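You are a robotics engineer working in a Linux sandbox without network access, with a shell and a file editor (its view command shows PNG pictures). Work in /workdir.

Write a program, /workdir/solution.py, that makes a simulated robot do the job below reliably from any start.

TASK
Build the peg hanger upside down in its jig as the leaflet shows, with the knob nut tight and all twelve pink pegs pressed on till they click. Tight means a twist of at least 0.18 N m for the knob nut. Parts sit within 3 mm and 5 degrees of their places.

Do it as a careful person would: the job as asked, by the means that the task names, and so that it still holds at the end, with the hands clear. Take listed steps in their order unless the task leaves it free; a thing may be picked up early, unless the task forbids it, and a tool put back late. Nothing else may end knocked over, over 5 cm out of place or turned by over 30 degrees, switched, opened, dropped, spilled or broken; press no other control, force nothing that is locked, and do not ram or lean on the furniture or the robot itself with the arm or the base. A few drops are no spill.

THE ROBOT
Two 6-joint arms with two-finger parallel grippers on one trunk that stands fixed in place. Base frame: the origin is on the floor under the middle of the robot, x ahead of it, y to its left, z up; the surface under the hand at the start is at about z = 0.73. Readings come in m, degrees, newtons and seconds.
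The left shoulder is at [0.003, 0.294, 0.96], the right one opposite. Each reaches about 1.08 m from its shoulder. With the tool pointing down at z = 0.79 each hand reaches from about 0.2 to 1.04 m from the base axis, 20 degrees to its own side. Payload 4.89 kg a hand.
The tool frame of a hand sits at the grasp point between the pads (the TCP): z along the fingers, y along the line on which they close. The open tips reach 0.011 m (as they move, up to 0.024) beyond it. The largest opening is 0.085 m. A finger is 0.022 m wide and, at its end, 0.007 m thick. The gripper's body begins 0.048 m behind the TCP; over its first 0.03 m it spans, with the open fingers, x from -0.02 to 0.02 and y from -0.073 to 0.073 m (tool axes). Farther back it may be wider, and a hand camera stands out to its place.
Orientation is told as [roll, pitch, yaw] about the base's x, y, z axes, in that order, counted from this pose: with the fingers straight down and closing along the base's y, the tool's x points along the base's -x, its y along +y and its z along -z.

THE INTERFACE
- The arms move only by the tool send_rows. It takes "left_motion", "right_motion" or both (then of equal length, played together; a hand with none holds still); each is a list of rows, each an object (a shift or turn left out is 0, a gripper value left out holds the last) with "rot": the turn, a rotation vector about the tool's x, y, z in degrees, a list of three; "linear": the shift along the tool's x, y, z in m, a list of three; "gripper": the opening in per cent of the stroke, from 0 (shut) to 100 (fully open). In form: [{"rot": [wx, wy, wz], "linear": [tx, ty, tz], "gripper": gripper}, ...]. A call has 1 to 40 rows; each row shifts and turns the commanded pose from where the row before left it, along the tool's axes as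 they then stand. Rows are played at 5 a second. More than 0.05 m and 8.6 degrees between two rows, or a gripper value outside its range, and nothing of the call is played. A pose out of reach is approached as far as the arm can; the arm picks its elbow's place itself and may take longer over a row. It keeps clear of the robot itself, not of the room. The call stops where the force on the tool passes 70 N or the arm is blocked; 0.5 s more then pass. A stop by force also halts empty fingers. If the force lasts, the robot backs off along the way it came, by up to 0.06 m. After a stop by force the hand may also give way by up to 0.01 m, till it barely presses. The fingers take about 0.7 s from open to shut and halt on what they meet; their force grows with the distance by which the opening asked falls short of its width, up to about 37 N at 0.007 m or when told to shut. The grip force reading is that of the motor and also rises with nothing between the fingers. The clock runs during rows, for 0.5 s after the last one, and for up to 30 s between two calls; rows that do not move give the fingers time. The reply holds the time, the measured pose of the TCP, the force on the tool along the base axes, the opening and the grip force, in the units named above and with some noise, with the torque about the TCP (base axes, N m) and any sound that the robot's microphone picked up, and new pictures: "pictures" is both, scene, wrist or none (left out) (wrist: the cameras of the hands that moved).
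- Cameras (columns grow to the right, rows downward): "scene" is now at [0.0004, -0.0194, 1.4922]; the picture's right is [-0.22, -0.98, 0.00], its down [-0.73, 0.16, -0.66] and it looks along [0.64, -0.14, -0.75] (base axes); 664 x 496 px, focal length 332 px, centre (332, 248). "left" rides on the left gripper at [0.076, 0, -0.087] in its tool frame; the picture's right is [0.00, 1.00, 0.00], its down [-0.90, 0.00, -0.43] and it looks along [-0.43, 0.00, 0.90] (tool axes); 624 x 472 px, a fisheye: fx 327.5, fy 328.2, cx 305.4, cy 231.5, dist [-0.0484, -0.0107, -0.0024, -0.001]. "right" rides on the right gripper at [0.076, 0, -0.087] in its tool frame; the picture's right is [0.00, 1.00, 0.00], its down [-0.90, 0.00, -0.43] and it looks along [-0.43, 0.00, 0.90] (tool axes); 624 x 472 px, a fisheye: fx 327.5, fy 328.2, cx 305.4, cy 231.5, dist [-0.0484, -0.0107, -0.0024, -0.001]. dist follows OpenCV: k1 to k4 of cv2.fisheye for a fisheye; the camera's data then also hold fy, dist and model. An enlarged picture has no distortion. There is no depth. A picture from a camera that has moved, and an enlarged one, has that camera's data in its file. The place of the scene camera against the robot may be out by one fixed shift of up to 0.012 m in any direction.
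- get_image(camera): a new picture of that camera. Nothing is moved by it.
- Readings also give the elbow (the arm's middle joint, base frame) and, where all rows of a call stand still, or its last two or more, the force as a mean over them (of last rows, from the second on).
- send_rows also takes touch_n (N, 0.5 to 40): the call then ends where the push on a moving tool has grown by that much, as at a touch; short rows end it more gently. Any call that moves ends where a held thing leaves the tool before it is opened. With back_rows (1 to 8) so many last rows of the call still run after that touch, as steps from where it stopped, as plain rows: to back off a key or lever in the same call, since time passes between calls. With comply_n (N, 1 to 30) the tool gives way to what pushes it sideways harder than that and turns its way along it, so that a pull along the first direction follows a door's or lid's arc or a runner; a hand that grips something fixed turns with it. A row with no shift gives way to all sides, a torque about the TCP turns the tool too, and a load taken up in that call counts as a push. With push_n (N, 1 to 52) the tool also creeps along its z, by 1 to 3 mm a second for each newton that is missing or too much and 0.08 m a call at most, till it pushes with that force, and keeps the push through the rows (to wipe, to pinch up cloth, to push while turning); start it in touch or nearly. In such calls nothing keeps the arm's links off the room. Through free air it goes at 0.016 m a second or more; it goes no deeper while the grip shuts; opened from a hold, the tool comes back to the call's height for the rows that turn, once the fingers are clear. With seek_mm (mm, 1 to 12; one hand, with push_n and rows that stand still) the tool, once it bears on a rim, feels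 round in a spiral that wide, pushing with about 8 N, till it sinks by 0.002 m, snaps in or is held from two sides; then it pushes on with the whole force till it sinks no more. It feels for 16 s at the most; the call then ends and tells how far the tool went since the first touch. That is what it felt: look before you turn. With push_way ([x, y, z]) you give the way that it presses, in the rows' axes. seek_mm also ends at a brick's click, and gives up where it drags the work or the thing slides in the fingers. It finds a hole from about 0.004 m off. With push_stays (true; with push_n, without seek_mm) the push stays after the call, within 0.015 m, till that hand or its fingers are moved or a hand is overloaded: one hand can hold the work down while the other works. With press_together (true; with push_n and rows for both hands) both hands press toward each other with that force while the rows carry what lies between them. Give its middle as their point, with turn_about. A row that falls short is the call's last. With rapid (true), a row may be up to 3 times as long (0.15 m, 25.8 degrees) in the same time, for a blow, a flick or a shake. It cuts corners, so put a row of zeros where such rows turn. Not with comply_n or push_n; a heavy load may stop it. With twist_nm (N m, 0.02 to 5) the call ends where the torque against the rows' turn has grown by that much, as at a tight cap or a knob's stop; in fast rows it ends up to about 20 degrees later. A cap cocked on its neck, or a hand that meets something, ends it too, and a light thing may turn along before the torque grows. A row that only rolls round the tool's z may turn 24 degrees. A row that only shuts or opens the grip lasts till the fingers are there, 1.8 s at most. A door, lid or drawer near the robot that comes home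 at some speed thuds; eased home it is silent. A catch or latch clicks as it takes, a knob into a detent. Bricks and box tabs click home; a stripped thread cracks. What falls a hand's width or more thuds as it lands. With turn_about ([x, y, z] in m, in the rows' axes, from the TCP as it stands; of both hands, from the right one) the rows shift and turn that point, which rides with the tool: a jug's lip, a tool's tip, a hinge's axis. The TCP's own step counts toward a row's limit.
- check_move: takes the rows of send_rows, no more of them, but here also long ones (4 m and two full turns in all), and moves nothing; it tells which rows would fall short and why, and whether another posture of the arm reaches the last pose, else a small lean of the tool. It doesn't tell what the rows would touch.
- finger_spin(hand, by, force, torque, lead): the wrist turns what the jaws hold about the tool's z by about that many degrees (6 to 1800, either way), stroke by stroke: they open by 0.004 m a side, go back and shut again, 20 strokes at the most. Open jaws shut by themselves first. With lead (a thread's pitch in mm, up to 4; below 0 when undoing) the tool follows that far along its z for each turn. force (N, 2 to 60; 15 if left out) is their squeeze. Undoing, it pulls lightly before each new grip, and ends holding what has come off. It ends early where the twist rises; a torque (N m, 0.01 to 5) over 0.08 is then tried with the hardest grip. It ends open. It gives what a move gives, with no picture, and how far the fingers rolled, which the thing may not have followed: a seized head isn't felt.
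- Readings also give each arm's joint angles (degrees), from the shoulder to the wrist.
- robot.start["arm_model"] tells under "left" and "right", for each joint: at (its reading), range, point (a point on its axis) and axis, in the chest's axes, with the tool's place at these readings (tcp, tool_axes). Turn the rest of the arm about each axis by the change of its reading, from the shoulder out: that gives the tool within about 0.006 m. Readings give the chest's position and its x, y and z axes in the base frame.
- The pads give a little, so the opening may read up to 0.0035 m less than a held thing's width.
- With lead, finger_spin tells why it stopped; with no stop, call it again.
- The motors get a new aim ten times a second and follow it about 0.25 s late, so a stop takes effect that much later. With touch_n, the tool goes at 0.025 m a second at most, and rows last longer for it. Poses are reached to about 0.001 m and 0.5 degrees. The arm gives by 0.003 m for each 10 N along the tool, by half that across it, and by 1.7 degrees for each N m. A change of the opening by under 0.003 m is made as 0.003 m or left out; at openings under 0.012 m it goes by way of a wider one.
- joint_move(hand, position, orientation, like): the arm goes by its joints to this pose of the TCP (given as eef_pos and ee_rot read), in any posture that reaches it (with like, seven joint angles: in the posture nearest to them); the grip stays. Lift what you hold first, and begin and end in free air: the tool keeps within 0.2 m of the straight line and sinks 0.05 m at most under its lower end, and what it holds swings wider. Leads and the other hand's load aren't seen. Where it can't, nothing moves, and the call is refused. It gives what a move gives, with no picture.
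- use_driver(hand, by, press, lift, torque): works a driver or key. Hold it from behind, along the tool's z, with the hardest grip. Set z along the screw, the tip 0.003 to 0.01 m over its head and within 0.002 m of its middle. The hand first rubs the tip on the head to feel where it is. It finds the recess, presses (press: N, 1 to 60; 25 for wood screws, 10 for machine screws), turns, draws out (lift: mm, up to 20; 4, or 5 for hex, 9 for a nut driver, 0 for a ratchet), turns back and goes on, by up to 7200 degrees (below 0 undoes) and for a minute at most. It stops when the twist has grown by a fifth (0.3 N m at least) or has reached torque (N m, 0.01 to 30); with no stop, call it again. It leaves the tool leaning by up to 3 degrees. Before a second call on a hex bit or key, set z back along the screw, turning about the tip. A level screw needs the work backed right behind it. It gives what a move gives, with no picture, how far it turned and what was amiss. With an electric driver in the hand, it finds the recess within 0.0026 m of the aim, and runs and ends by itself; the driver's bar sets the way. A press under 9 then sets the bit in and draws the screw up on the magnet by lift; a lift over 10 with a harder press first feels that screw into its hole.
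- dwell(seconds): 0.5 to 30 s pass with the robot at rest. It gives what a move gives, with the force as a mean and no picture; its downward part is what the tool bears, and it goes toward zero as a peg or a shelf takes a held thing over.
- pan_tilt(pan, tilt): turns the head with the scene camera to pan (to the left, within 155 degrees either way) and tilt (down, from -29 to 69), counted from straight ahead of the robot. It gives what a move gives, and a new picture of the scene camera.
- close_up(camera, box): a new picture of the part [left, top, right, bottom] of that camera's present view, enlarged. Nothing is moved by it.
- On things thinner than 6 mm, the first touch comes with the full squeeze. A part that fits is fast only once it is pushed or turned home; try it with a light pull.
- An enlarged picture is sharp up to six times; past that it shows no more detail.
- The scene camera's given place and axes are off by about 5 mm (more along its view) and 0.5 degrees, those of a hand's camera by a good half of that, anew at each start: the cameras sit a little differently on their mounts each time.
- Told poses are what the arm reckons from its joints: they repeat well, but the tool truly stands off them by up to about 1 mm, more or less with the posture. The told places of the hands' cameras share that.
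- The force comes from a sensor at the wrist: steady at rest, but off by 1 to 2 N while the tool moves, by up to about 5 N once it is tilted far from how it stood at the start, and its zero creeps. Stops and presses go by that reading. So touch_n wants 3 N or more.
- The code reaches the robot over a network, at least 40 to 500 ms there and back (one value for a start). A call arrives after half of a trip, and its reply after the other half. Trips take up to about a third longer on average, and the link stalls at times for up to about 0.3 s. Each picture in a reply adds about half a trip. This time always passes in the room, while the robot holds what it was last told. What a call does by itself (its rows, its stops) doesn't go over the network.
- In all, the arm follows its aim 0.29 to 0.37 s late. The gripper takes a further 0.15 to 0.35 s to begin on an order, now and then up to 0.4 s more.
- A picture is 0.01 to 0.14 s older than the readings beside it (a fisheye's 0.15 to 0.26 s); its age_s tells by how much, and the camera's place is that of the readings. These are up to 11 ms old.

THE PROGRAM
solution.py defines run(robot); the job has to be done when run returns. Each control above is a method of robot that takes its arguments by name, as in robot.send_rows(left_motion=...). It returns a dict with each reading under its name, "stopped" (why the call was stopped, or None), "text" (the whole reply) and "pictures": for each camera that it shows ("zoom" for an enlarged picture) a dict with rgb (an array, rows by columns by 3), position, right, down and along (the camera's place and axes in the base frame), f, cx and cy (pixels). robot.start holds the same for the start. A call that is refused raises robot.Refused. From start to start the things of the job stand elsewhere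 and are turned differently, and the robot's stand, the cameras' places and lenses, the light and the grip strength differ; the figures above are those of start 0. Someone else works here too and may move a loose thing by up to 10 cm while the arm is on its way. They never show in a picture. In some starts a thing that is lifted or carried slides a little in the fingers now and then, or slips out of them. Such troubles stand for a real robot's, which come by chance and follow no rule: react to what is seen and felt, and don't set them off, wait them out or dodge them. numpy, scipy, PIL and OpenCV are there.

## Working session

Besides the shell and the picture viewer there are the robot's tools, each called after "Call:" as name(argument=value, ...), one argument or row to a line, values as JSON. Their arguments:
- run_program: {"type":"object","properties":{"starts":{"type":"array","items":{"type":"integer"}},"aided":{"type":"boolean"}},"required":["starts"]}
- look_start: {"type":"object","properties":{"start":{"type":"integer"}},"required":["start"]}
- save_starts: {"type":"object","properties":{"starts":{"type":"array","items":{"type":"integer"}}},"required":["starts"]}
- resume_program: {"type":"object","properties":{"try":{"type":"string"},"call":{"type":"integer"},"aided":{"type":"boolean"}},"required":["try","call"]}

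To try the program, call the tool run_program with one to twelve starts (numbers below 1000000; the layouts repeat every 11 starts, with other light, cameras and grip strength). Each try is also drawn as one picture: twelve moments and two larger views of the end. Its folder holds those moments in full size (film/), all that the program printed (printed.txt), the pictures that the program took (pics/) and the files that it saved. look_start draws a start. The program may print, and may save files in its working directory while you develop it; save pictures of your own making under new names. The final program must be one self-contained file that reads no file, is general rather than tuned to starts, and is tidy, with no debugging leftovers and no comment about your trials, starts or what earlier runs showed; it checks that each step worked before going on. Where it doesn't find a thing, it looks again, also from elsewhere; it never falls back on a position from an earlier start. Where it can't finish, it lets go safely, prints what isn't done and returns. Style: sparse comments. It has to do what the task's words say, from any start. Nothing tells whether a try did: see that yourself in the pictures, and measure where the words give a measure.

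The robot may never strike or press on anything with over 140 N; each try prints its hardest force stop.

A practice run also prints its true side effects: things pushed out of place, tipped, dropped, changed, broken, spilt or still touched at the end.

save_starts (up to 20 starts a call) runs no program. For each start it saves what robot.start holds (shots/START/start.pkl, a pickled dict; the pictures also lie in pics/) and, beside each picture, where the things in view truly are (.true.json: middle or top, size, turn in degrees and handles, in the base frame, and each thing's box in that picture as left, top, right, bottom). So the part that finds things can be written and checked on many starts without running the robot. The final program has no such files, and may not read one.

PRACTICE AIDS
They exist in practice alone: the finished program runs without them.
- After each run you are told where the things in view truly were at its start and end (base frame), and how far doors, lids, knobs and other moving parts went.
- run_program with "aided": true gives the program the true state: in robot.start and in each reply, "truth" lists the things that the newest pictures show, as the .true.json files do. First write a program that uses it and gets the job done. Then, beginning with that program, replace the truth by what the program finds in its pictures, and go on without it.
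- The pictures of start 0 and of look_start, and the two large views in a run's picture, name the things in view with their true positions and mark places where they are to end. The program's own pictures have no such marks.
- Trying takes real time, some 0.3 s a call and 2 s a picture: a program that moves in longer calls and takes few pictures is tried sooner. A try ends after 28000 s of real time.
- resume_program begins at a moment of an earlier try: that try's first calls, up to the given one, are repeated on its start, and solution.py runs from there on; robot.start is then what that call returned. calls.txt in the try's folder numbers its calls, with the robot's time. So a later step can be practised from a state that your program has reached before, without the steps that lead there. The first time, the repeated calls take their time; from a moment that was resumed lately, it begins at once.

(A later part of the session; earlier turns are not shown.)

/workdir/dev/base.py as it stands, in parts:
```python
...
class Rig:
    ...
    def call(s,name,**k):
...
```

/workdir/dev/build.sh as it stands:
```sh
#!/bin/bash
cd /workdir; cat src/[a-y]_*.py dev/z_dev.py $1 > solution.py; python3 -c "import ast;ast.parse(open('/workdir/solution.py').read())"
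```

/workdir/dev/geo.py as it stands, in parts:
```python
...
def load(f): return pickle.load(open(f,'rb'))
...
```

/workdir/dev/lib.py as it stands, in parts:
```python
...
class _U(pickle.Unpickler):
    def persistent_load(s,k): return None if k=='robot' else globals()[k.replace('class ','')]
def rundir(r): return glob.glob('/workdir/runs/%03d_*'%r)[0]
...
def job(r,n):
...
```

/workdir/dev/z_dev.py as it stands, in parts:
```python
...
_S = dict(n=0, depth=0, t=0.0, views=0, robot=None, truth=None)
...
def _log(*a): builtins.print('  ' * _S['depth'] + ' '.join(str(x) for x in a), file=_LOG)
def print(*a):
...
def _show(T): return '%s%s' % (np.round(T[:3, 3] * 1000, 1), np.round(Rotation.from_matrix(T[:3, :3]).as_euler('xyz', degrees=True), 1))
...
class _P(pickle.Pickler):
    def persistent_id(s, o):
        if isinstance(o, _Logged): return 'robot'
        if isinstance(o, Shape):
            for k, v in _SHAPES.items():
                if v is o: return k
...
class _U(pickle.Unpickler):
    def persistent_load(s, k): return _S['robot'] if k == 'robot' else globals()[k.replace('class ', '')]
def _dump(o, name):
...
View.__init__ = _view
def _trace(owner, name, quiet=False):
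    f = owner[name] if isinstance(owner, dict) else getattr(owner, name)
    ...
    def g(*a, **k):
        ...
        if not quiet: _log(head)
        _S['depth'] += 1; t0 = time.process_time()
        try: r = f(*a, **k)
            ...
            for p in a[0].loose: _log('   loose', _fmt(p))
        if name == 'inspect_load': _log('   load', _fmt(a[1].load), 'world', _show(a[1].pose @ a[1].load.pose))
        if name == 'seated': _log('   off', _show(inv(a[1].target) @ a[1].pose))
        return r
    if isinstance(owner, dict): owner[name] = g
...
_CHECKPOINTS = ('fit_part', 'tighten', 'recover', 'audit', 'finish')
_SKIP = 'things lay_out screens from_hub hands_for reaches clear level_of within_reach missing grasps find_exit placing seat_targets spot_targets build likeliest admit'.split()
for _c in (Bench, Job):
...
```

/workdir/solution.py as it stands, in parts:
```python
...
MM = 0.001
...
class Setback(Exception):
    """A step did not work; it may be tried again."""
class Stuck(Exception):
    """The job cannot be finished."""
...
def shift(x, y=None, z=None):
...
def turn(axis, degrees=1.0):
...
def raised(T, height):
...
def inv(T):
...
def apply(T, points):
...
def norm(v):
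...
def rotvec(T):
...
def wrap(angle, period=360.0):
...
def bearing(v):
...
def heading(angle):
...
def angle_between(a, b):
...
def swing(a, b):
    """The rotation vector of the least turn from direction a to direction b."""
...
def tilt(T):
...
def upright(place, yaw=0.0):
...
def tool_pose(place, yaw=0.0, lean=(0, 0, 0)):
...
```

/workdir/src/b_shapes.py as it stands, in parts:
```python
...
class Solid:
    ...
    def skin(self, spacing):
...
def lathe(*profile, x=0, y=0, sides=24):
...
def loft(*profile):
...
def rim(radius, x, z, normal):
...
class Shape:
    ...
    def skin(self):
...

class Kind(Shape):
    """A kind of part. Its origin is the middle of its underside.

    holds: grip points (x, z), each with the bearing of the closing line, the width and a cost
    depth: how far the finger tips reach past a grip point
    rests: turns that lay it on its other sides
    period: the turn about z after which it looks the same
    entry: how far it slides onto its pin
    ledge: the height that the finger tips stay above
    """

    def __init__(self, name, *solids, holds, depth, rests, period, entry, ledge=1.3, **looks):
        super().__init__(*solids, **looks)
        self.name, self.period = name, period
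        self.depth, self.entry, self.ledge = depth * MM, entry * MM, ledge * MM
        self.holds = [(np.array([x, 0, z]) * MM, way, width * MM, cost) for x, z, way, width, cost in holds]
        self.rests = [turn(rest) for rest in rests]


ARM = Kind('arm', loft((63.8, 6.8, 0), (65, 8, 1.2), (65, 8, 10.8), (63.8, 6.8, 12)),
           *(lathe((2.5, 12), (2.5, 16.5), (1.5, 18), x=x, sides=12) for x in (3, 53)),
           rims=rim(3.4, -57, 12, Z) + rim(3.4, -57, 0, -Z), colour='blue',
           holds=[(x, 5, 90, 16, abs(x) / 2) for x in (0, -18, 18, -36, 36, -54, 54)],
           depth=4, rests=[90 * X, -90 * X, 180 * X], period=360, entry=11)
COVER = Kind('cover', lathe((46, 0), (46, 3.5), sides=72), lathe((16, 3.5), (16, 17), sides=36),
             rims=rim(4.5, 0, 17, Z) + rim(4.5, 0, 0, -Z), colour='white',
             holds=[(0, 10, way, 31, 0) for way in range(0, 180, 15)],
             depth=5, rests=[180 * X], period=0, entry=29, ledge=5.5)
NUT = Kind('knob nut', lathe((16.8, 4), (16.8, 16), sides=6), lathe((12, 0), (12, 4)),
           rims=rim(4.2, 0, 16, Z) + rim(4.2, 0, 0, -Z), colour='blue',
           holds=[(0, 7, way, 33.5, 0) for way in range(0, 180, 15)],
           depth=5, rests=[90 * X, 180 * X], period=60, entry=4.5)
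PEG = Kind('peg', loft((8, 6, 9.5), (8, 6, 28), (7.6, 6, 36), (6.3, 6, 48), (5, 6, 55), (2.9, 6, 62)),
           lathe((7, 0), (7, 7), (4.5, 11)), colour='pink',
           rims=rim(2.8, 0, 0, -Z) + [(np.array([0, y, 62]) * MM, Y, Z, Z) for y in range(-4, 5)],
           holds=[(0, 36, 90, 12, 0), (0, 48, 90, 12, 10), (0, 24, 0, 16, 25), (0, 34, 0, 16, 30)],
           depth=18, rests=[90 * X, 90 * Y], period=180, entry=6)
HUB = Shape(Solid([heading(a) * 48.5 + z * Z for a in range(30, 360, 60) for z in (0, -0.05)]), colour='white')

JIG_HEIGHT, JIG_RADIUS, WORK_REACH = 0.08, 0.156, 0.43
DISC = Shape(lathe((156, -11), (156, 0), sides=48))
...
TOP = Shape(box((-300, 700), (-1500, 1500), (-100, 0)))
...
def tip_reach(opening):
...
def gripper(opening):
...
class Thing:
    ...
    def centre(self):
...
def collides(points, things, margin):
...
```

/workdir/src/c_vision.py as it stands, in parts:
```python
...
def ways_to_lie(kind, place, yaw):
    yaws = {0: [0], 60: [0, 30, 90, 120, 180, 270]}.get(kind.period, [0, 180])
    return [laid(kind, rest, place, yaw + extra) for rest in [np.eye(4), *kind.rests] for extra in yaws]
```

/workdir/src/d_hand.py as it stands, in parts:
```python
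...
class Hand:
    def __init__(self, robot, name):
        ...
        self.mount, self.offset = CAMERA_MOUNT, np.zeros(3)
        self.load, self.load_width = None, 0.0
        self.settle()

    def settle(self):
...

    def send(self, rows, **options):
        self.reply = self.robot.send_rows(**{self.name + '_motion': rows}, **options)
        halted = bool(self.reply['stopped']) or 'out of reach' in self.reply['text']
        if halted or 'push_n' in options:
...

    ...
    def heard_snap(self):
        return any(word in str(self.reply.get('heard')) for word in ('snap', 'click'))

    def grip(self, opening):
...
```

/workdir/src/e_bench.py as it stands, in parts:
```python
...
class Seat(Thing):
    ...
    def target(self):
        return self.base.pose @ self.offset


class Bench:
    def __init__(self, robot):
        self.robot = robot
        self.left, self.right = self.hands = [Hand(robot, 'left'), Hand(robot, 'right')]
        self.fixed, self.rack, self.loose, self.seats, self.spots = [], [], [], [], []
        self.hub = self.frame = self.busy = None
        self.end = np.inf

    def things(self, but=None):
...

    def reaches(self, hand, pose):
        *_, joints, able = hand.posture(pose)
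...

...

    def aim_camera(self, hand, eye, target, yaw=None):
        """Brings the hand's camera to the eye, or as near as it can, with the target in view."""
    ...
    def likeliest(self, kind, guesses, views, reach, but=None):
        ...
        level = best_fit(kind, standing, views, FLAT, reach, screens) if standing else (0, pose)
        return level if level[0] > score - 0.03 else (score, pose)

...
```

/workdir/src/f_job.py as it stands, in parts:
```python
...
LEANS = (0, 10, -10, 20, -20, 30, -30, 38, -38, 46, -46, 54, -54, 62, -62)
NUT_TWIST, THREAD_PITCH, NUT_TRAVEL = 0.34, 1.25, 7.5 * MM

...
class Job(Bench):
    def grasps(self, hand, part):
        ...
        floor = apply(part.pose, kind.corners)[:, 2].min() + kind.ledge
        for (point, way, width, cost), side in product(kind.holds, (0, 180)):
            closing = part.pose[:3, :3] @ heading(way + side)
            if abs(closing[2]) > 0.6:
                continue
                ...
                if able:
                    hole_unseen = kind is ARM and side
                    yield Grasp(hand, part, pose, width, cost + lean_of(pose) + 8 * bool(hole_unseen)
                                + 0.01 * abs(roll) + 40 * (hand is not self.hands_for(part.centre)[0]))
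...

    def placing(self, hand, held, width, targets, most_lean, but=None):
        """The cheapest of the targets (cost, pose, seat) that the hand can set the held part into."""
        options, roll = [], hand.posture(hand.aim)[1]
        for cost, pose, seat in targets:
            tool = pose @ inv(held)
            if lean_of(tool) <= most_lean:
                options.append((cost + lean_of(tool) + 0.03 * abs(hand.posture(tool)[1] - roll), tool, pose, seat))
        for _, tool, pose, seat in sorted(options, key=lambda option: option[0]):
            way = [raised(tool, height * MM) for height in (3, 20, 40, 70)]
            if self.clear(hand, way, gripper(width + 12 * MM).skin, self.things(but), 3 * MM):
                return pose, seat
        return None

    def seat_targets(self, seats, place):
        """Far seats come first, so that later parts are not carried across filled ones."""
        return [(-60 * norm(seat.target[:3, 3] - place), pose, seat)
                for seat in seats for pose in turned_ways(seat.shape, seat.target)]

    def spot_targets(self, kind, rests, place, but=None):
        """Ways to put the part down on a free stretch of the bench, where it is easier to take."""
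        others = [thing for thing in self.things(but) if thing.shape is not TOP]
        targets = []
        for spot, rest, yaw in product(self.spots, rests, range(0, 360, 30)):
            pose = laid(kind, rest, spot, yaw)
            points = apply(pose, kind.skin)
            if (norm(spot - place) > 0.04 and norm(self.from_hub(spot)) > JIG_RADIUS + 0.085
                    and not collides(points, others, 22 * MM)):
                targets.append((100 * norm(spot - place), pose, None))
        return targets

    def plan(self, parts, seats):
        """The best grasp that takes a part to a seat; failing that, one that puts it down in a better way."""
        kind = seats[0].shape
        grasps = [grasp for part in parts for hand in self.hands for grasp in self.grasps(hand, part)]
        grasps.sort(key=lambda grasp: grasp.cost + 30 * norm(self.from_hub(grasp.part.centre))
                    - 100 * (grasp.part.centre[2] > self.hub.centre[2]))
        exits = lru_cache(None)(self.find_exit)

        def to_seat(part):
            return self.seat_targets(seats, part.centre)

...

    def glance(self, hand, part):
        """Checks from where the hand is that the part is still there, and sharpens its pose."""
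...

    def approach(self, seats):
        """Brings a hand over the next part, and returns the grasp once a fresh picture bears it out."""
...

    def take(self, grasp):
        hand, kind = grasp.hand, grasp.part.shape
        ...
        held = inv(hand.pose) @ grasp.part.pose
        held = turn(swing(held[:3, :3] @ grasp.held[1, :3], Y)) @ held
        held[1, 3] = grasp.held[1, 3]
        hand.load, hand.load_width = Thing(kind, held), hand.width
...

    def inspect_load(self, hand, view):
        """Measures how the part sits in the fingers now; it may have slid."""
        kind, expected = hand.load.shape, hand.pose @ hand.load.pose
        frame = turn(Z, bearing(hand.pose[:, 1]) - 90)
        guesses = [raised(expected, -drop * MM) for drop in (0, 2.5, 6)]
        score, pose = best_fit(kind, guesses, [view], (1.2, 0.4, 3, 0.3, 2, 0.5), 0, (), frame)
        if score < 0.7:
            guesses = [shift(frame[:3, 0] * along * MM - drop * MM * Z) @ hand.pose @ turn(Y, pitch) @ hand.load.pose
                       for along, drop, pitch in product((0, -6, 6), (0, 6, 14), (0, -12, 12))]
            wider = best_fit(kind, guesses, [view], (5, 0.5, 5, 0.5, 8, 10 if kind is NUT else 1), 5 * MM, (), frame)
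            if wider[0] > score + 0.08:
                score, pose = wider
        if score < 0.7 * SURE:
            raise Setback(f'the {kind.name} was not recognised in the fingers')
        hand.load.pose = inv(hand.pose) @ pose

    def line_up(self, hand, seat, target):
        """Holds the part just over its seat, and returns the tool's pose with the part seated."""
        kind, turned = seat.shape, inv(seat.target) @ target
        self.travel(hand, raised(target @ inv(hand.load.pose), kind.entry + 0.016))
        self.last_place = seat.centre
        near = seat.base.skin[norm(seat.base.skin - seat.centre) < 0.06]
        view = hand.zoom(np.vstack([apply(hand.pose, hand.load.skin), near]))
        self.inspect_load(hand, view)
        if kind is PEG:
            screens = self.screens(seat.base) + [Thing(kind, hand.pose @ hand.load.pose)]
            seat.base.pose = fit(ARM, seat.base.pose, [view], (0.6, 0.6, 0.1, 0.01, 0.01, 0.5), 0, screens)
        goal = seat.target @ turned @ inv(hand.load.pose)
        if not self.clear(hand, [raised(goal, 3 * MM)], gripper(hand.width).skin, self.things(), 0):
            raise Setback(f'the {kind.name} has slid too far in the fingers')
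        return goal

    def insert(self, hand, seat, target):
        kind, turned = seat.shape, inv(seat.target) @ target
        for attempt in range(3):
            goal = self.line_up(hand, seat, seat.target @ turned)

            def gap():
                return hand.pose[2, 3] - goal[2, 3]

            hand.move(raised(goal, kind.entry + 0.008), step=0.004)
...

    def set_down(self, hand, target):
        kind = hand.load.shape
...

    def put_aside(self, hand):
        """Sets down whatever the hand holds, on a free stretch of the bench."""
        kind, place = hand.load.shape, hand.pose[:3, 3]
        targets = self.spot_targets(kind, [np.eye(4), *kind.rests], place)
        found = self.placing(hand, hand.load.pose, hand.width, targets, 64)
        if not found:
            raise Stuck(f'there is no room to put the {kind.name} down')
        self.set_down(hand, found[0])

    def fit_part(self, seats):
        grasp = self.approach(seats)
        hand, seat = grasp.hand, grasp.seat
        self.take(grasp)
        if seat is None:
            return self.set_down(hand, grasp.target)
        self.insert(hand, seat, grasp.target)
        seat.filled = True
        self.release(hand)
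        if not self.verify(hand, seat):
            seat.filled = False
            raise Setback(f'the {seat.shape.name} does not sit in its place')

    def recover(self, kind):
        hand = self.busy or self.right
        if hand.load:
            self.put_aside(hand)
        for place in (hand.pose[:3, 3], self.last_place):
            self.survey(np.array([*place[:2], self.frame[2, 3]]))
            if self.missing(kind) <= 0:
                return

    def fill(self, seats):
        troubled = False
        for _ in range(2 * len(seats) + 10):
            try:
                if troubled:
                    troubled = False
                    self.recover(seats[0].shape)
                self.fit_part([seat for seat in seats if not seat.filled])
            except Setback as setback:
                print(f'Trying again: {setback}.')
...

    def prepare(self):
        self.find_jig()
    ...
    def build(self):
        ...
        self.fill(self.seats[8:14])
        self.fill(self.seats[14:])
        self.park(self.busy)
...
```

```bash
cd /workdir && python3 - <<'EOF'
def sub(p,*pairs):
    s=open(p).read()
    for a,b in pairs:
        assert s.count(a)==1,(p,a,s.count(a))
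        s=s.replace(a,b)
    open(p,'w').write(s)
def between(p,a,b,new):
    s=open(p).read();i=s.index(a);j=s.index(b,i) if b else len(s);open(p,'w').write(s[:i]+new+s[j:])
open('/workdir/dev/ed.py','w').write('''def sub(p,*pairs):
    p='/workdir/'+p;s=open(p).read()
    for a,b in pairs:
        assert s.count(a)==1,(p,a,s.count(a))
        s=s.replace(a,b)
    open(p,'w').write(s)
def between(p,a,b,new):
    p='/workdir/'+p;s=open(p).read();i=s.index(a);j=s.index(b,i) if b else len(s);open(p,'w').write(s[:i]+new+s[j:])
''')
between('src/b_shapes.py','class Kind(Shape):','HUB = Shape','''class Kind(Shape):
    """A kind of part. Its origin is the middle of its underside.

    holds: grip points, each with the closing direction, the width and a cost
    depth: how far the finger tips reach past a grip point
    rests: turns that lay it on its other sides
    topples: turns from which it falls upright
    period: the turn about z after which it looks the same
    entry: how far it slides onto its pin
    ledge: the height that the finger tips stay above
    """

    def __init__(self, name, *solids, holds, depth, rests, period, entry, topples=(), ledge=1.3, **looks):
        super().__init__(*solids, **looks)
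        self.name, self.period = name, period
        self.depth, self.entry, self.ledge = depth * MM, entry * MM, ledge * MM
        self.holds = [(np.multiply(point, MM), way, width * MM, cost) for point, way, width, cost in holds]
        self.rests, self.topples = [np.eye(4), *map(turn, rests)], list(map(turn, topples))


ARM = Kind('arm', loft((63.8, 6.8, 0), (65, 8, 1.2), (65, 8, 10.8), (63.8, 6.8, 12)),
           *(lathe((2.5, 12), (2.5, 16.5), (1.5, 18), x=x, sides=12) for x in (3, 53)),
           rims=rim(3.4, -57, 12, Z) + rim(3.4, -57, 0, -Z), colour='blue',
           holds=[((x, 0, 5), Y, 16, abs(x) / 2) for x in (0, -18, 18, -36, 36, -54, 54)]
           + [((x, y, 6), Z, 12, abs(x) / 2) for x in (-15, 22, -40) for y in (-6, 6)],
           depth=4, rests=[90 * X, -90 * X, 132 * X, -132 * X], topples=[40 * X, -40 * X], period=360, entry=11)
COVER = Kind('cover', lathe((46, 0), (46, 3.5), sides=72), lathe((16, 3.5), (16, 17), sides=36),
             rims=rim(4.5, 0, 17, Z) + rim(4.5, 0, 0, -Z), colour='white',
             holds=[(10 * Z, heading(way), 31, 0) for way in range(0, 180, 15)],
             depth=5, rests=[180 * X], period=0, entry=29, ledge=5.5)
NUT = Kind('knob nut', lathe((16.8, 4), (16.8, 16), sides=6), lathe((12, 0), (12, 4)),
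           rims=rim(4.2, 0, 16, Z) + rim(4.2, 0, 0, -Z), colour='blue',
           holds=[(7 * Z, heading(way), 30.5, 0) for way in (30, 90, 150)]
           + [(7 * Z, heading(way), 33.5, 12) for way in (0, 60, 120)],
           depth=5, rests=[90 * X, 180 * X], period=60, entry=4.5)
PEG = Kind('peg', loft((8, 6, 9.5), (8, 6, 28), (7.6, 6, 36), (6.3, 6, 48), (5, 6, 55), (2.9, 6, 62)),
           lathe((7, 0), (7, 7), (4.5, 11)), colour='pink',
           rims=rim(2.8, 0, 0, -Z) + [(np.array([0, y, 62]) * MM, Y, Z, Z) for y in range(-4, 5)],
           holds=[(36 * Z, Y, 12, 0), (48 * Z, Y, 12, 10), (24 * Z, X, 16, 25), (34 * Z, X, 16, 30)],
           depth=18, rests=[90 * X, 90 * Y], period=180, entry=6)
''')
sub('src/c_vision.py',("for rest in [np.eye(4), *kind.rests] for extra","for rest in kind.rests for extra"))
sub('src/d_hand.py',
("""        self.load, self.load_width = None, 0.0
""","""        self.load, self.load_width, self.sounds = None, 0.0, ''
"""),
("""    def send(self, rows, **options):
        self.reply = self.robot.send_rows(**{self.name + '_motion': rows}, **options)
""","""    def call(self, control, **arguments):
        try:
            self.reply = control(**arguments)
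        except self.robot.Refused as refusal:
            raise Setback(f'a move was refused: {refusal}') from refusal
        self.sounds += str(self.reply.get('heard', ''))

    def send(self, rows, **options):
        self.call(self.robot.send_rows, **{self.name + '_motion': rows}, **options)
"""),
("""        return any(word in str(self.reply.get('heard')) for word in ('snap', 'click'))
""","""        return 'snap' in self.sounds or 'click' in self.sounds

    def spin(self, **options):
        self.call(self.robot.finger_spin, hand=self.name, **options)
        self.settle()
        return abs(float(self.reply['fingers rolled']))
"""))
between('src/e_bench.py','    def reaches(','    def aim_camera','''    def parking(self, side):
        return tool_pose((0.42, 0.4 * side, self.frame[2, 3] + 0.4))

    def reaches(self, hand, pose):
        *_, joints, able = hand.posture(pose)
        apart = norm(joints[:, :2] - self.parking(-hand.side)[:2, 3]).min() > 0.14
        return able and apart and not collides(joints, self.fixed[-3:], JOINT_ROOM)

    def clear(self, hand, poses, points, things, margin):
        return all(self.reaches(hand, pose) and not collides(apply(pose, points), things, margin) for pose in poses)

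    def travel(self, hand, goal, opening=None):
        """Goes up, across at the lowest height that is clear, and down to the goal."""
        if self.busy not in (hand, None):
            self.park(self.busy)
        self.busy = hand
        points = np.vstack([gripper(hand.width).skin, hand.load.skin if hand.load else gripper(opening or 0).skin])
        start, things = hand.aim, self.things()
        low, high = sorted((start[2, 3], goal[2, 3]))
        heights = np.r_[np.arange(high, high + 0.26, 0.012), np.arange(high, low, -0.03)]
        detours = [[], *([tool_pose(self.hub.centre, yaw)] for yaw in (0, 90, -90))]
        for margin, detour, height in product((10 * MM, 2 * MM), detours, heights):
            corners = [raised(pose, max(height - pose[2, 3], 0)) for pose in (start, *detour, goal)]
            legs = [pose for a, b in zip(corners, corners[1:]) for pose in hand.path(a, b, 0.015)]
            if self.clear(hand, legs[::-4] + legs, points, things, margin):
                return hand.move(*corners, goal, opening=opening, rest=2)
        raise Setback(f'the {hand.name} hand has no clear way')

    def park(self, hand):
        self.busy = hand
        self.travel(hand, self.parking(hand.side))
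        self.busy = None

''')
sub('src/e_bench.py',("score - 0.03","score - 0.04"))
J='src/f_job.py'
sub(J,("closing = part.pose[:3, :3] @ heading(way + side)\n            if abs(closing[2]) > 0.6:","closing = part.pose[:3, :3] @ way * side\n            if abs(closing[2]) > 0.7:"),
("side in product(kind.holds, (0, 180))","side in product(kind.holds, (1, -1))"),
("kind is ARM and side\n","kind is ARM and side < 0\n"),("8 * bool(hole_unseen)","8 * hole_unseen"),
("""        held = turn(swing(held[:3, :3] @ grasp.held[1, :3], Y)) @ held
""","""        held = turn(swing(held[:3, :3] @ grasp.held[1, :3], Y)) @ held
"""),
("NUT_TWIST, THREAD_PITCH, NUT_TRAVEL = 0.34,","NUT_TWIST, THREAD_PITCH, NUT_TRAVEL = 0.3,"))
between(J,'    def placing(','    def glance(','''    def placing(self, hand, held, width, targets, most_lean, but=None):
        """The cheapest of the targets (cost, pose, seat) that the hand can set the held part into."""
        options, roll, things = [], hand.posture(hand.aim)[1], self.things(but)
        pegs = [seat for seat in self.seats if seat.filled and seat.shape is PEG]
        tools = np.reshape([pose for _, pose, _ in targets], (-1, 4, 4)) @ inv(held)
        for k in np.flatnonzero(angle_between(tools[:, :3, 2], -Z) <= most_lean):
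            (cost, pose, seat), tool = targets[k], tools[k]
            unseen = hidden(pose[None, :3, 3] + 0.012 * Z, (tool @ hand.mount)[:3, 3] + 0.02 * Z, pegs)[0]
            options.append((cost + lean_of(tool) + 0.03 * abs(hand.posture(tool)[1] - roll) + 20 * unseen, k))
        for _, k in sorted(options):
            way = [raised(tools[k], height * MM) for height in (3, 20, 40, 70)]
            if self.clear(hand, way, gripper(width + 2 * RELEASE).skin, things, 3 * MM):
                return targets[k][1:]
        return None

    def seat_targets(self, seats, place):
        """Far seats come first, so that later parts are not carried across filled ones."""
        return [(-60 * norm(seat.target[:3, 3] - place), pose, seat)
                for seat in seats for pose in turned_ways(seat.shape, seat.target)]

    def spot_targets(self, kind, rest, place, but=None):
        """Ways to put the part down on a free stretch of the bench, where it is easier to take."""
        others = [thing for thing in self.things(but) if thing.shape is not TOP]
        spots = [spot for spot in self.spots
                 if norm(spot - place) > 0.04 and norm(self.from_hub(spot)) > JIG_RADIUS + 0.085]
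        drop = 6 * MM * (1 < tilt(rest) < 45)
        poses = [laid(kind, way, spot + drop * Z, yaw)
                 for spot, way, yaw in product(spots, turned_ways(kind, rest), range(0, 360, 30))]
        return [(100 * norm(pose[:3, 3] - place), pose, None) for pose in poses
                if not collides(apply(pose, kind.skin), others, 22 * MM)]

    def plan(self, parts, seats):
        """The best grasp that takes a part to a seat; failing that, one that puts it down in a better way."""
        kind = seats[0].shape
        grasps = [grasp for part in parts for hand in self.hands for grasp in self.grasps(hand, part)]
        grasps.sort(key=lambda grasp: grasp.cost + 30 * norm(self.from_hub(grasp.part.centre)))
        has_exit = lru_cache(None)(self.find_exit)
        aims = [(None, 32), (kind.rests[0], 64), (None, 56), *((rest, 64) for rest in kind.topples + kind.rests[1:])]
        for rest, most_lean in aims:
            targets = {part: self.seat_targets(seats, part.centre) if rest is None
                       else self.spot_targets(kind, rest, part.centre, part) for part in parts}
            up = Z if rest is None else rest[2, :3]
            ups = np.array([up @ way[:3, :3] for way in turned_ways(kind, np.eye(4))])
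            for grasp in grasps:
                if angle_between(ups, -grasp.held[2, :3]).min() <= most_lean and has_exit(grasp):
                    found = self.placing(grasp.hand, grasp.held, grasp.width, targets[grasp.part], most_lean, grasp.part)
                    if found:
                        grasp.target, grasp.seat = found
                        return grasp
        raise Setback(f'no way was found to take the {kind.name}')

    def study(self, part):
        """Looks closely, from several sides, at a part that may lie in any way."""
        kind, outward, views = part.shape, bearing(self.from_hub(part.centre)), []
        hand = self.hands_for(part.centre)[0]
        for angle in (-75, 0, 75):
            if self.aim_camera(hand, part.centre + 0.1 * heading(outward + angle) + 0.19 * Z, part.centre):
                views.append(hand.zoom(part.skin, 20 * MM))
        place = np.array([*part.centre[:2], part.skin[:, 2].min()])
        length = np.linalg.svd((part.skin - part.centre)[:, :2], full_matrices=False)[2][0]
        score, part.pose = self.likeliest(kind, [part.pose] + ways_to_lie(kind, place, bearing(length)), views,
                                          10 * MM, part)
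        return score

''')
between(J,'    def approach(','    def take(','''    def confirm(self, part, score):
        self.last_place = part.centre
        if score < SURE:
            self.loose.remove(part)
            raise Setback(f'the {part.shape.name} is not where it was')

    def choose(self, seats):
        """Parts that have fallen over or onto the jig come first, if they can be taken yet."""
        kind = seats[0].shape
        if not any(part.shape is kind for part in self.loose):
            self.search(kind)
        parts = [part for part in self.loose if part.shape is kind]
        for part in parts:
            if tilt(part.pose) > 3 or part.centre[2] > self.hub.centre[2]:
                self.confirm(part, self.study(part))
                with suppress(Setback):
                    return self.plan([part], seats)
        return self.plan(parts, seats)

    def approach(self, seats):
        """Brings a hand over the next part, and returns the grasp once a fresh picture bears it out."""
        grasp = self.choose(seats)
        for _ in range(3):
            self.travel(grasp.hand, raised(grasp.exit[1], 0.04), grasp.opening)
            self.confirm(grasp.part, self.glance(grasp.hand, grasp.part))
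            former, grasp = grasp, self.plan([grasp.part], seats)
            change = inv(former.exit[1]) @ grasp.exit[1]
            if grasp.hand is former.hand and norm(change[:3, 3]) < 0.01 and norm(rotvec(change)) < 20:
                return grasp
        self.travel(grasp.hand, raised(grasp.exit[1], 0.04), grasp.opening)
        return grasp

''')
between(J,'    def inspect_load(','    def set_down(','''    def inspect_load(self, hand, view):
        """Measures how the part sits in the fingers now; it may have slid or swung between the pads."""
        kind, screens = hand.load.shape, self.screens()
        pads = hand.pose @ shift(0, 0, tip_reach(hand.width) - kind.depth)
        held, axes = inv(pads) @ hand.pose @ hand.load.pose, turn(Z, bearing(hand.pose[:, 1]) - 90)

        def search(drops, swings, slack, reach):
            guesses = [raised(pads @ turn(Y, angle) @ held, -drop * MM) for drop, angle in product(drops, swings)]
            return best_fit(kind, guesses, [view], slack, reach, screens, edge_support,
                            axes=axes, pivot=inv(held)[:3, 3])

        score, pose = search((0, 1.3, 2.6, 4, 5.5), (0, -2.5, 2.5), (0.7, 0.4, 2, 0.3, 2, 0.5), 0)
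        if score < 0.72:
            wider = search(range(-3, 16, 3), range(-18, 19, 6), (2, 0.5, 3, 0.5, 4, 10 if kind is NUT else 1), 3 * MM)
            if wider[0] > score + 0.1:
                score, pose = wider
        if score < 0.7 * SURE:
            raise Setback(f'the {kind.name} was not recognised in the fingers')
        hand.load.pose = inv(hand.pose) @ pose

    def line_up(self, hand, seat, turned):
        """Holds the part just over its seat, and returns the tool's pose with the part seated."""
        kind = seat.shape
        self.travel(hand, raised(seat.target @ turned @ inv(hand.load.pose), kind.entry + 0.016))
        self.last_place = seat.centre
        near = seat.base.skin[norm(seat.base.skin - seat.centre) < 0.06]
        view = hand.zoom(np.vstack([apply(hand.pose, hand.load.skin), near]))
        self.inspect_load(hand, view)
        target = seat.target
        if kind is PEG:
            screens = self.screens(seat.base) + [Thing(kind, hand.pose @ hand.load.pose)]
            target = fit(ARM, seat.base.pose, [view], (0.6, 0.6, 0.1, 0.01, 0.01, 0.2), 0, screens) @ seat.offset
        goal = target @ turned @ inv(hand.load.pose)
        if not self.clear(hand, [raised(goal, 3 * MM)], gripper(hand.width).skin, self.things(), 0):
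            raise Setback(f'the {kind.name} has slid too far in the fingers')
        return goal

    def insert(self, hand, seat, target):
        kind, turned = seat.shape, inv(seat.target) @ target
        for attempt in range(3):
            goal, hand.sounds = self.line_up(hand, seat, turned), ''

            def gap():
                return hand.pose[2, 3] - goal[2, 3]

            hand.move(raised(goal, kind.entry + 0.008), step=0.004)
            hand.move(raised(goal, -4 * MM), step=0.002, touch_n=5)
            if kind is PEG:
                if gap() < kind.entry + 7 * MM and self.snap_on(hand, 32 + 8 * attempt):
                    return
            else:
                if gap() > 3 * MM:
                    hand.press(8, 10, seek_mm=3)
                if gap() < max(3 * MM, 0.45 * kind.entry):
                    return
            hand.move(raised(hand.aim, kind.entry + 0.01), step=0.005)
        raise Setback(f'the {kind.name} did not go on')

    def snap_on(self, hand, force):
        hand.press(force, 12)
        if not hand.heard_snap():
            hand.press(48, 12, seek_mm=3)
        return hand.heard_snap()

    def release(self, hand):
        top = apply(hand.pose, hand.load.skin)[:, 2].max()
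        hand.grip(hand.width + 2 * RELEASE)
        hand.settle()
        hand.move(raised(hand.aim, max(top + 0.02 - hand.body.skin[:, 2].min(), 0.05)), step=0.02, rest=2)

    def examine(self, hand, seat):
        """The pose of the part at a seat, looked at from elsewhere too if need be; None if it is not there."""
        kind, screens, points = seat.shape, self.screens(seat), apply(seat.target, seat.shape.skin)
        if kind is PEG:
            guesses, slack = [seat.target @ turn(Y, angle) for angle in range(-14, 15, 2)], (0.8, 0.8, 0.5, 4, 3, 3)
        else:
            guesses, slack = [seat.target @ turn(Z, yaw) for yaw in {0, 30 * (kind is NUT)}], (2, 2, 2, 2, 2, 10)
        views = [hand.zoom(points)]
        for angle in (70, -70, None):
            score, pose = best_fit(kind, guesses, views, slack, 3 * MM, screens, axes=seat.target, pivot=0 * Z)
            if angle is None or (score > SURE + 0.1 and seat.accepts(pose)):
                return pose if score > 0.8 * SURE else None
            eye = seat.centre + 0.1 * heading(bearing(self.from_hub(seat.centre)) + angle) + 0.19 * Z
            if self.aim_camera(hand, eye, seat.centre):
                views.append(hand.zoom(points))

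    def straighten(self, hand, seat):
        """Rights a peg that has clicked on askew."""
        target = seat.target
        grasps = sorted(self.grasps(hand, seat), key=lambda grasp: grasp.cost)
        grasp = next(filter(self.find_exit, grasps), None)
        if grasp:
            self.travel(hand, raised(grasp.exit[1], 0.04), grasp.opening)
            self.seize(grasp)
            hand.move(target @ inv(seat.pose) @ hand.pose, step=0.002, touch_n=15)
            hand.press(15, 6)
            self.release(hand)

    def verify(self, hand, seat):
        for _ in range(4):
            pose = self.examine(hand, seat)
            if pose is not None and seat.accepts(pose):
                return seat.note(pose)
            if pose is None or seat.shape is not PEG:
                seat.filled = False
                raise Setback(f'the {seat.shape.name} does not sit in its place')
            seat.pose = pose
            self.straighten(hand, seat)
        raise Stuck('a peg stays askew')

''')
between(J,'    def take(','    def inspect_load(','''    def seize(self, grasp):
        hand, kind = grasp.hand, grasp.part.shape
        hand.move(raised(grasp.exit[1], 0.03), opening=grasp.opening)
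        hand.move(*grasp.exit[::-1], grasp.pose, step=0.01, touch_n=6)
        if norm((hand.pose - grasp.pose)[:3, 3]) < 4 * MM:
            hand.grip(0)
        if abs(hand.width - grasp.width) > 3.5 * MM:
            hand.grip(grasp.opening)
            hand.move(*grasp.exit, step=0.01)
            raise Setback(f'the {kind.name} was not gripped')
        # The pads centre the part and square it up.
        held = inv(hand.pose) @ grasp.part.pose
        held = turn(swing(held[:3, :3] @ grasp.held[1, :3], Y)) @ held
        held[1, 3] = grasp.held[1, 3]
        hand.load, hand.load_width = Thing(kind, held), hand.width

''')
between(J,'    def put_aside(','    def prepare(','''    def put_aside(self, hand):
        """Sets down whatever the hand holds, on a free stretch of the bench."""
        kind = hand.load.shape
        for rest in kind.rests:
            found = self.placing(hand, hand.load.pose, hand.width, self.spot_targets(kind, rest, hand.pose[:3, 3]), 64)
            if found:
                return self.set_down(hand, found[0])
        raise Stuck(f'there is no room to put the {kind.name} down')

    def fit_part(self, seats):
        grasp = self.approach(seats)
        hand, seat = grasp.hand, grasp.seat
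        self.loose.remove(grasp.part)
        self.seize(grasp)
        hand.move(*grasp.exit, step=0.012)
        if seat is None:
            return self.set_down(hand, grasp.target)
        self.insert(hand, seat, grasp.target)
        seat.filled = True
        self.release(hand)
        self.verify(hand, seat)

    def audit(self, seats):
        hand = self.busy or self.right
        self.travel(hand, tool_pose(self.hub.centre + (0.05, 0, 0.24), 0, 15 * Y), 0.085)
        for seat in seats:
            self.last_place = seat.centre
            self.verify(hand, seat)

    def recover(self, kind):
        hand = self.busy or self.right
        if hand.load:
            self.put_aside(hand)
        for place in (hand.pose[:3, 3], self.last_place):
            self.survey(np.array([*place[:2], self.frame[2, 3]]))
            if self.missing(kind) <= 0:
                return

    def fill(self, seats, earlier=()):
        """Fills the seats, then looks them over once more, together with some earlier ones."""
        troubled = False
        for _ in range(2 * len(seats) + 12):
            try:
                if troubled:
                    self.recover(seats[0].shape)
                troubled = False
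                empty = [seat for seat in [*earlier, *seats] if not seat.filled]
                if not empty:
                    return self.audit([*earlier, *seats])
                self.fit_part(empty)
            except Setback as setback:
                print(f'Trying again: {setback}.')
                troubled = not troubled or bool(self.busy and self.busy.load)
        raise Stuck(f'too many tries with the {seats[0].shape.name} failed')

    def tighten(self, seat):
        hand, turned = self.busy, 0
        start = tool_pose(apply(seat.target, (3.5 * MM + tip_reach(0.033)) * Z))
        seat.offset = raised(seat.offset, -NUT_TRAVEL)
        for _ in range(8):
            if norm((hand.aim - start)[:3, 3]) > 0.02:
                self.travel(hand, raised(start, 0.03), 0.05)
            sunk = min(turned / 360 * THREAD_PITCH * MM, NUT_TRAVEL - MM)
            hand.move(raised(start, -sunk), step=0.01, opening=0.05)
            turned += hand.spin(by=1440, lead=THREAD_PITCH, torque=0.8 * NUT_TWIST)
            if hand.reply['stopped']:
                hand.move(raised(hand.aim, 0.05), rest=2, opening=0.05)
                pose = self.examine(hand, seat)
                if pose is not None and seat.accepts(pose):
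                    seat.note(pose)
                    if self.nip_up(hand, seat):
                        return
        raise Stuck('the knob nut did not come tight')

    def nip_up(self, hand, seat):
        """Takes the nut by its flats and turns it slowly; true once it bears the full twist."""
        yaw = wrap(bearing(seat.pose[:, 0]), 60) + 60
        grip = tool_pose(apply(seat.target, (4 * MM + tip_reach(0.03)) * Z), yaw)
        self.travel(hand, raised(grip, 0.04), 0.05)
        hand.move(grip, step=0.01)
        hand.grip(0)
        slipped = hand.follow([grip @ turn(Z, 1.5 * k) for k in range(1, 41)], twist_nm=NUT_TWIST)
        hand.grip(0.05)
        hand.move(raised(hand.aim, 0.05))
        return not slipped

''')
sub(J,("NUT_TWIST, THREAD","RELEASE = 5 * MM\nNUT_TWIST, THREAD"),("self.fill(self.seats[14:])","self.fill(self.seats[14:], self.seats[8:14])"))
sub('src/e_bench.py',('''        return self.base.pose @ self.offset

''','''        return self.base.pose @ self.offset

    def accepts(self, pose):
        off, middle = inv(self.target) @ pose, self.shape.centre
        angle = norm(rotvec(off)) if self.shape.period > 60 else tilt(off)
        return norm(apply(off, middle) - middle) < 2.5 * MM and angle < 3.5

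    def note(self, pose):
        self.pose = upright((*pose[:2, 3], self.target[2, 3]), bearing(pose[:, 0]))

'''))
sub('dev/z_dev.py',("        if isinstance(o, _Logged): return 'robot'\n","        if isinstance(o, _Logged): return 'robot'\n        if isinstance(o, np.ndarray) and o.dtype == np.uint8 and o.ndim == 3: return o.shape\n"),
("return _S['robot'] if k == 'robot' else","return np.zeros(k, np.uint8) if isinstance(k, tuple) else _S['robot'] if k == 'robot' else"),
("'things lay_out","'confirm parking things lay_out"),
("        if name == 'seated': _log('   off', _show(inv(a[1].target) @ a[1].pose))\n","        if name == 'examine' and r is not None: _log('   off', _show(inv(a[2].target) @ r), _true(a[2].shape, r))\n"),
("'world', _show(a[1].pose @ a[1].load.pose))","'moved', _show(inv(before) @ a[1].load.pose), _true(a[1].load.shape, a[1].pose @ a[1].load.pose))"),
("        _S['depth'] += 1; t0","        if name == 'inspect_load': before = a[1].load.pose\n        _S['depth'] += 1; t0"),
("def _trace(","""def _true(kind, pose):
    c = apply(pose, kind.centre)
    near = [t for t in _S['truth'] or [] if kind.name in t['name'] and norm(c - t['centre']) < 0.02]
    return ''.join(' TRUE err %s tilt %s/%.1f' % (np.round((c - t['centre']) * 1000, 1), t['tilt'], tilt(pose)) for t in near)
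def _trace("""))
sub('dev/lib.py',("return None if k=='robot' else","return np.zeros(k,np.uint8) if isinstance(k,tuple) else None if k=='robot' else"))
EOF
dev/build.sh && python3 -m pyflakes solution.py 2>&1 | head
cat > /tmp/t.py <<'EOF'
exec(open('/workdir/dev/lib.py').read())
def t(j,parts,seats,name):
    t0=time.time()
    try:
        g=j.plan(parts,seats);print(name,g.hand.name,'lean %.0f'%lean_of(g.pose),'w',g.width,'seat' if g.seat else 'spot','tilt %.0f'%tilt(g.target),'placelean %.0f'%lean_of(g.target@inv(g.held)),'%.1fs'%(time.time()-t0))
    except Setback as e: print(name,e,'%.1fs'%(time.time()-t0))
j=job(14,42);t(j,[p for p in j.loose if p.shape is ARM],j.seats[:6],'arms')
for n,kind,sl in ((70,ARM,slice(0,6)),(151,NUT,slice(7,8)),(215,PEG,slice(8,14)),(300,PEG,slice(14,20))):
    j=job(14,n);seats=[s for s in j.seats[sl] if not s.filled]
    for place in ((0.42,0.08,.7287) if kind is ARM else (0.38,-0.36,.7287),(0.465,-0.235,.8087) if kind is not ARM else (0.44,-0.1,.8087)):
      for rest in kind.rests:
        p=Thing(kind,laid(kind,rest,place,50));j.loose.append(p);t(j,[p],seats,'%s %s %s'%(kind.name,place,rotvec(rest)));j.loose.remove(p)
EOF
python3 /tmp/t.py
```

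```text
python3.13: No module named pyflakes
arms left lean 0 w 0.016 seat tilt 0 placelean 0 0.5s
arm (0.42, 0.08, 0.7287) [0. 0. 0.] left lean 0 w 0.016 seat tilt 0 placelean 0 0.1s
arm (0.42, 0.08, 0.7287) [90.  0.  0.] left lean 0 w 0.012 spot tilt 40 placelean 50 0.3s
arm (0.42, 0.08, 0.7287) [-90.  -0.  -0.] left lean 0 w 0.012 spot tilt 40 placelean 50 0.2s
arm (0.42, 0.08, 0.7287) [132.   0.   0.] no way was found to take the arm 0.7s
arm (0.42, 0.08, 0.7287) [-132.   -0.   -0.] no way was found to take the arm 0.6s
arm (0.44, -0.1, 0.8087) [0. 0. 0.] left lean 0 w 0.016 seat tilt 0 placelean 0 0.3s
arm (0.44, -0.1, 0.8087) [90.  0.  0.] left lean 0 w 0.012 spot tilt 40 placelean 50 0.2s
arm (0.44, -0.1, 0.8087) [-90.  -0.  -0.] left lean 0 w 0.012 spot tilt 40 placelean 50 0.2s
arm (0.44, -0.1, 0.8087) [132.   0.   0.] no way was found to take the arm 0.6s
arm (0.44, -0.1, 0.8087) [-132.   -0.   -0.] no way was found to take the arm 0.5s
knob nut (0.38, -0.36, 0.7287) [0. 0. 0.] right lean 0 w 0.0305 seat tilt 0 placelean 0 0.1s
knob nut (0.38, -0.36, 0.7287) [90.  0.  0.] right lean 0 w 0.0335 spot tilt 90 placelean 0 1.1s
knob nut (0.38, -0.36, 0.7287) [180.   0.   0.] right lean 30 w 0.0305 spot tilt 90 placelean 60 1.0s
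knob nut (0.465, -0.235, 0.8087) [0. 0. 0.] right lean 0 w 0.0305 seat tilt 0 placelean 0 0.1s
knob nut (0.465, -0.235, 0.8087) [90.  0.  0.] right lean 62 w 0.0335 seat tilt 0 placelean 28 0.1s
knob nut (0.465, -0.235, 0.8087) [180.   0.   0.] right lean 30 w 0.0305 spot tilt 90 placelean 60 1.0s
peg (0.38, -0.36, 0.7287) [0. 0. 0.] right lean 0 w 0.012 seat tilt 0 placelean 0 0.1s
peg (0.38, -0.36, 0.7287) [90.  0.  0.] right lean 0 w 0.016 spot tilt 90 placelean 0 0.5s
peg (0.38, -0.36, 0.7287) [ 0. 90.  0.] right lean 0 w 0.012 spot tilt 90 placelean 0 0.3s
peg (0.465, -0.235, 0.8087) [0. 0. 0.] right lean 0 w 0.012 seat tilt 0 placelean 0 0.1s
peg (0.465, -0.235, 0.8087) [90.  0.  0.] right lean 0 w 0.016 spot tilt 90 placelean 0 0.4s
peg (0.465, -0.235, 0.8087) [ 0. 90.  0.] right lean 10 w 0.012 spot tilt 90 placelean 10 0.4s
peg (0.38, -0.36, 0.7287) [0. 0. 0.] right lean 0 w 0.012 seat tilt 0 placelean 0 0.1s
peg (0.38, -0.36, 0.7287) [90.  0.  0.] right lean 0 w 0.016 spot tilt 90 placelean 0 0.6s
peg (0.38, -0.36, 0.7287) [ 0. 90.  0.] right lean 0 w 0.012 spot tilt 90 placelean 0 0.3s
peg (0.465, -0.235, 0.8087) [0. 0. 0.] right lean 0 w 0.012 seat tilt 0 placelean 0 0.1s
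peg (0.465, -0.235, 0.8087) [90.  0.  0.] right lean 0 w 0.016 spot tilt 90 placelean 0 0.4s
peg (0.465, -0.235, 0.8087) [ 0. 90.  0.] right lean 10 w 0.012 spot tilt 90 placelean 10 0.5s
```

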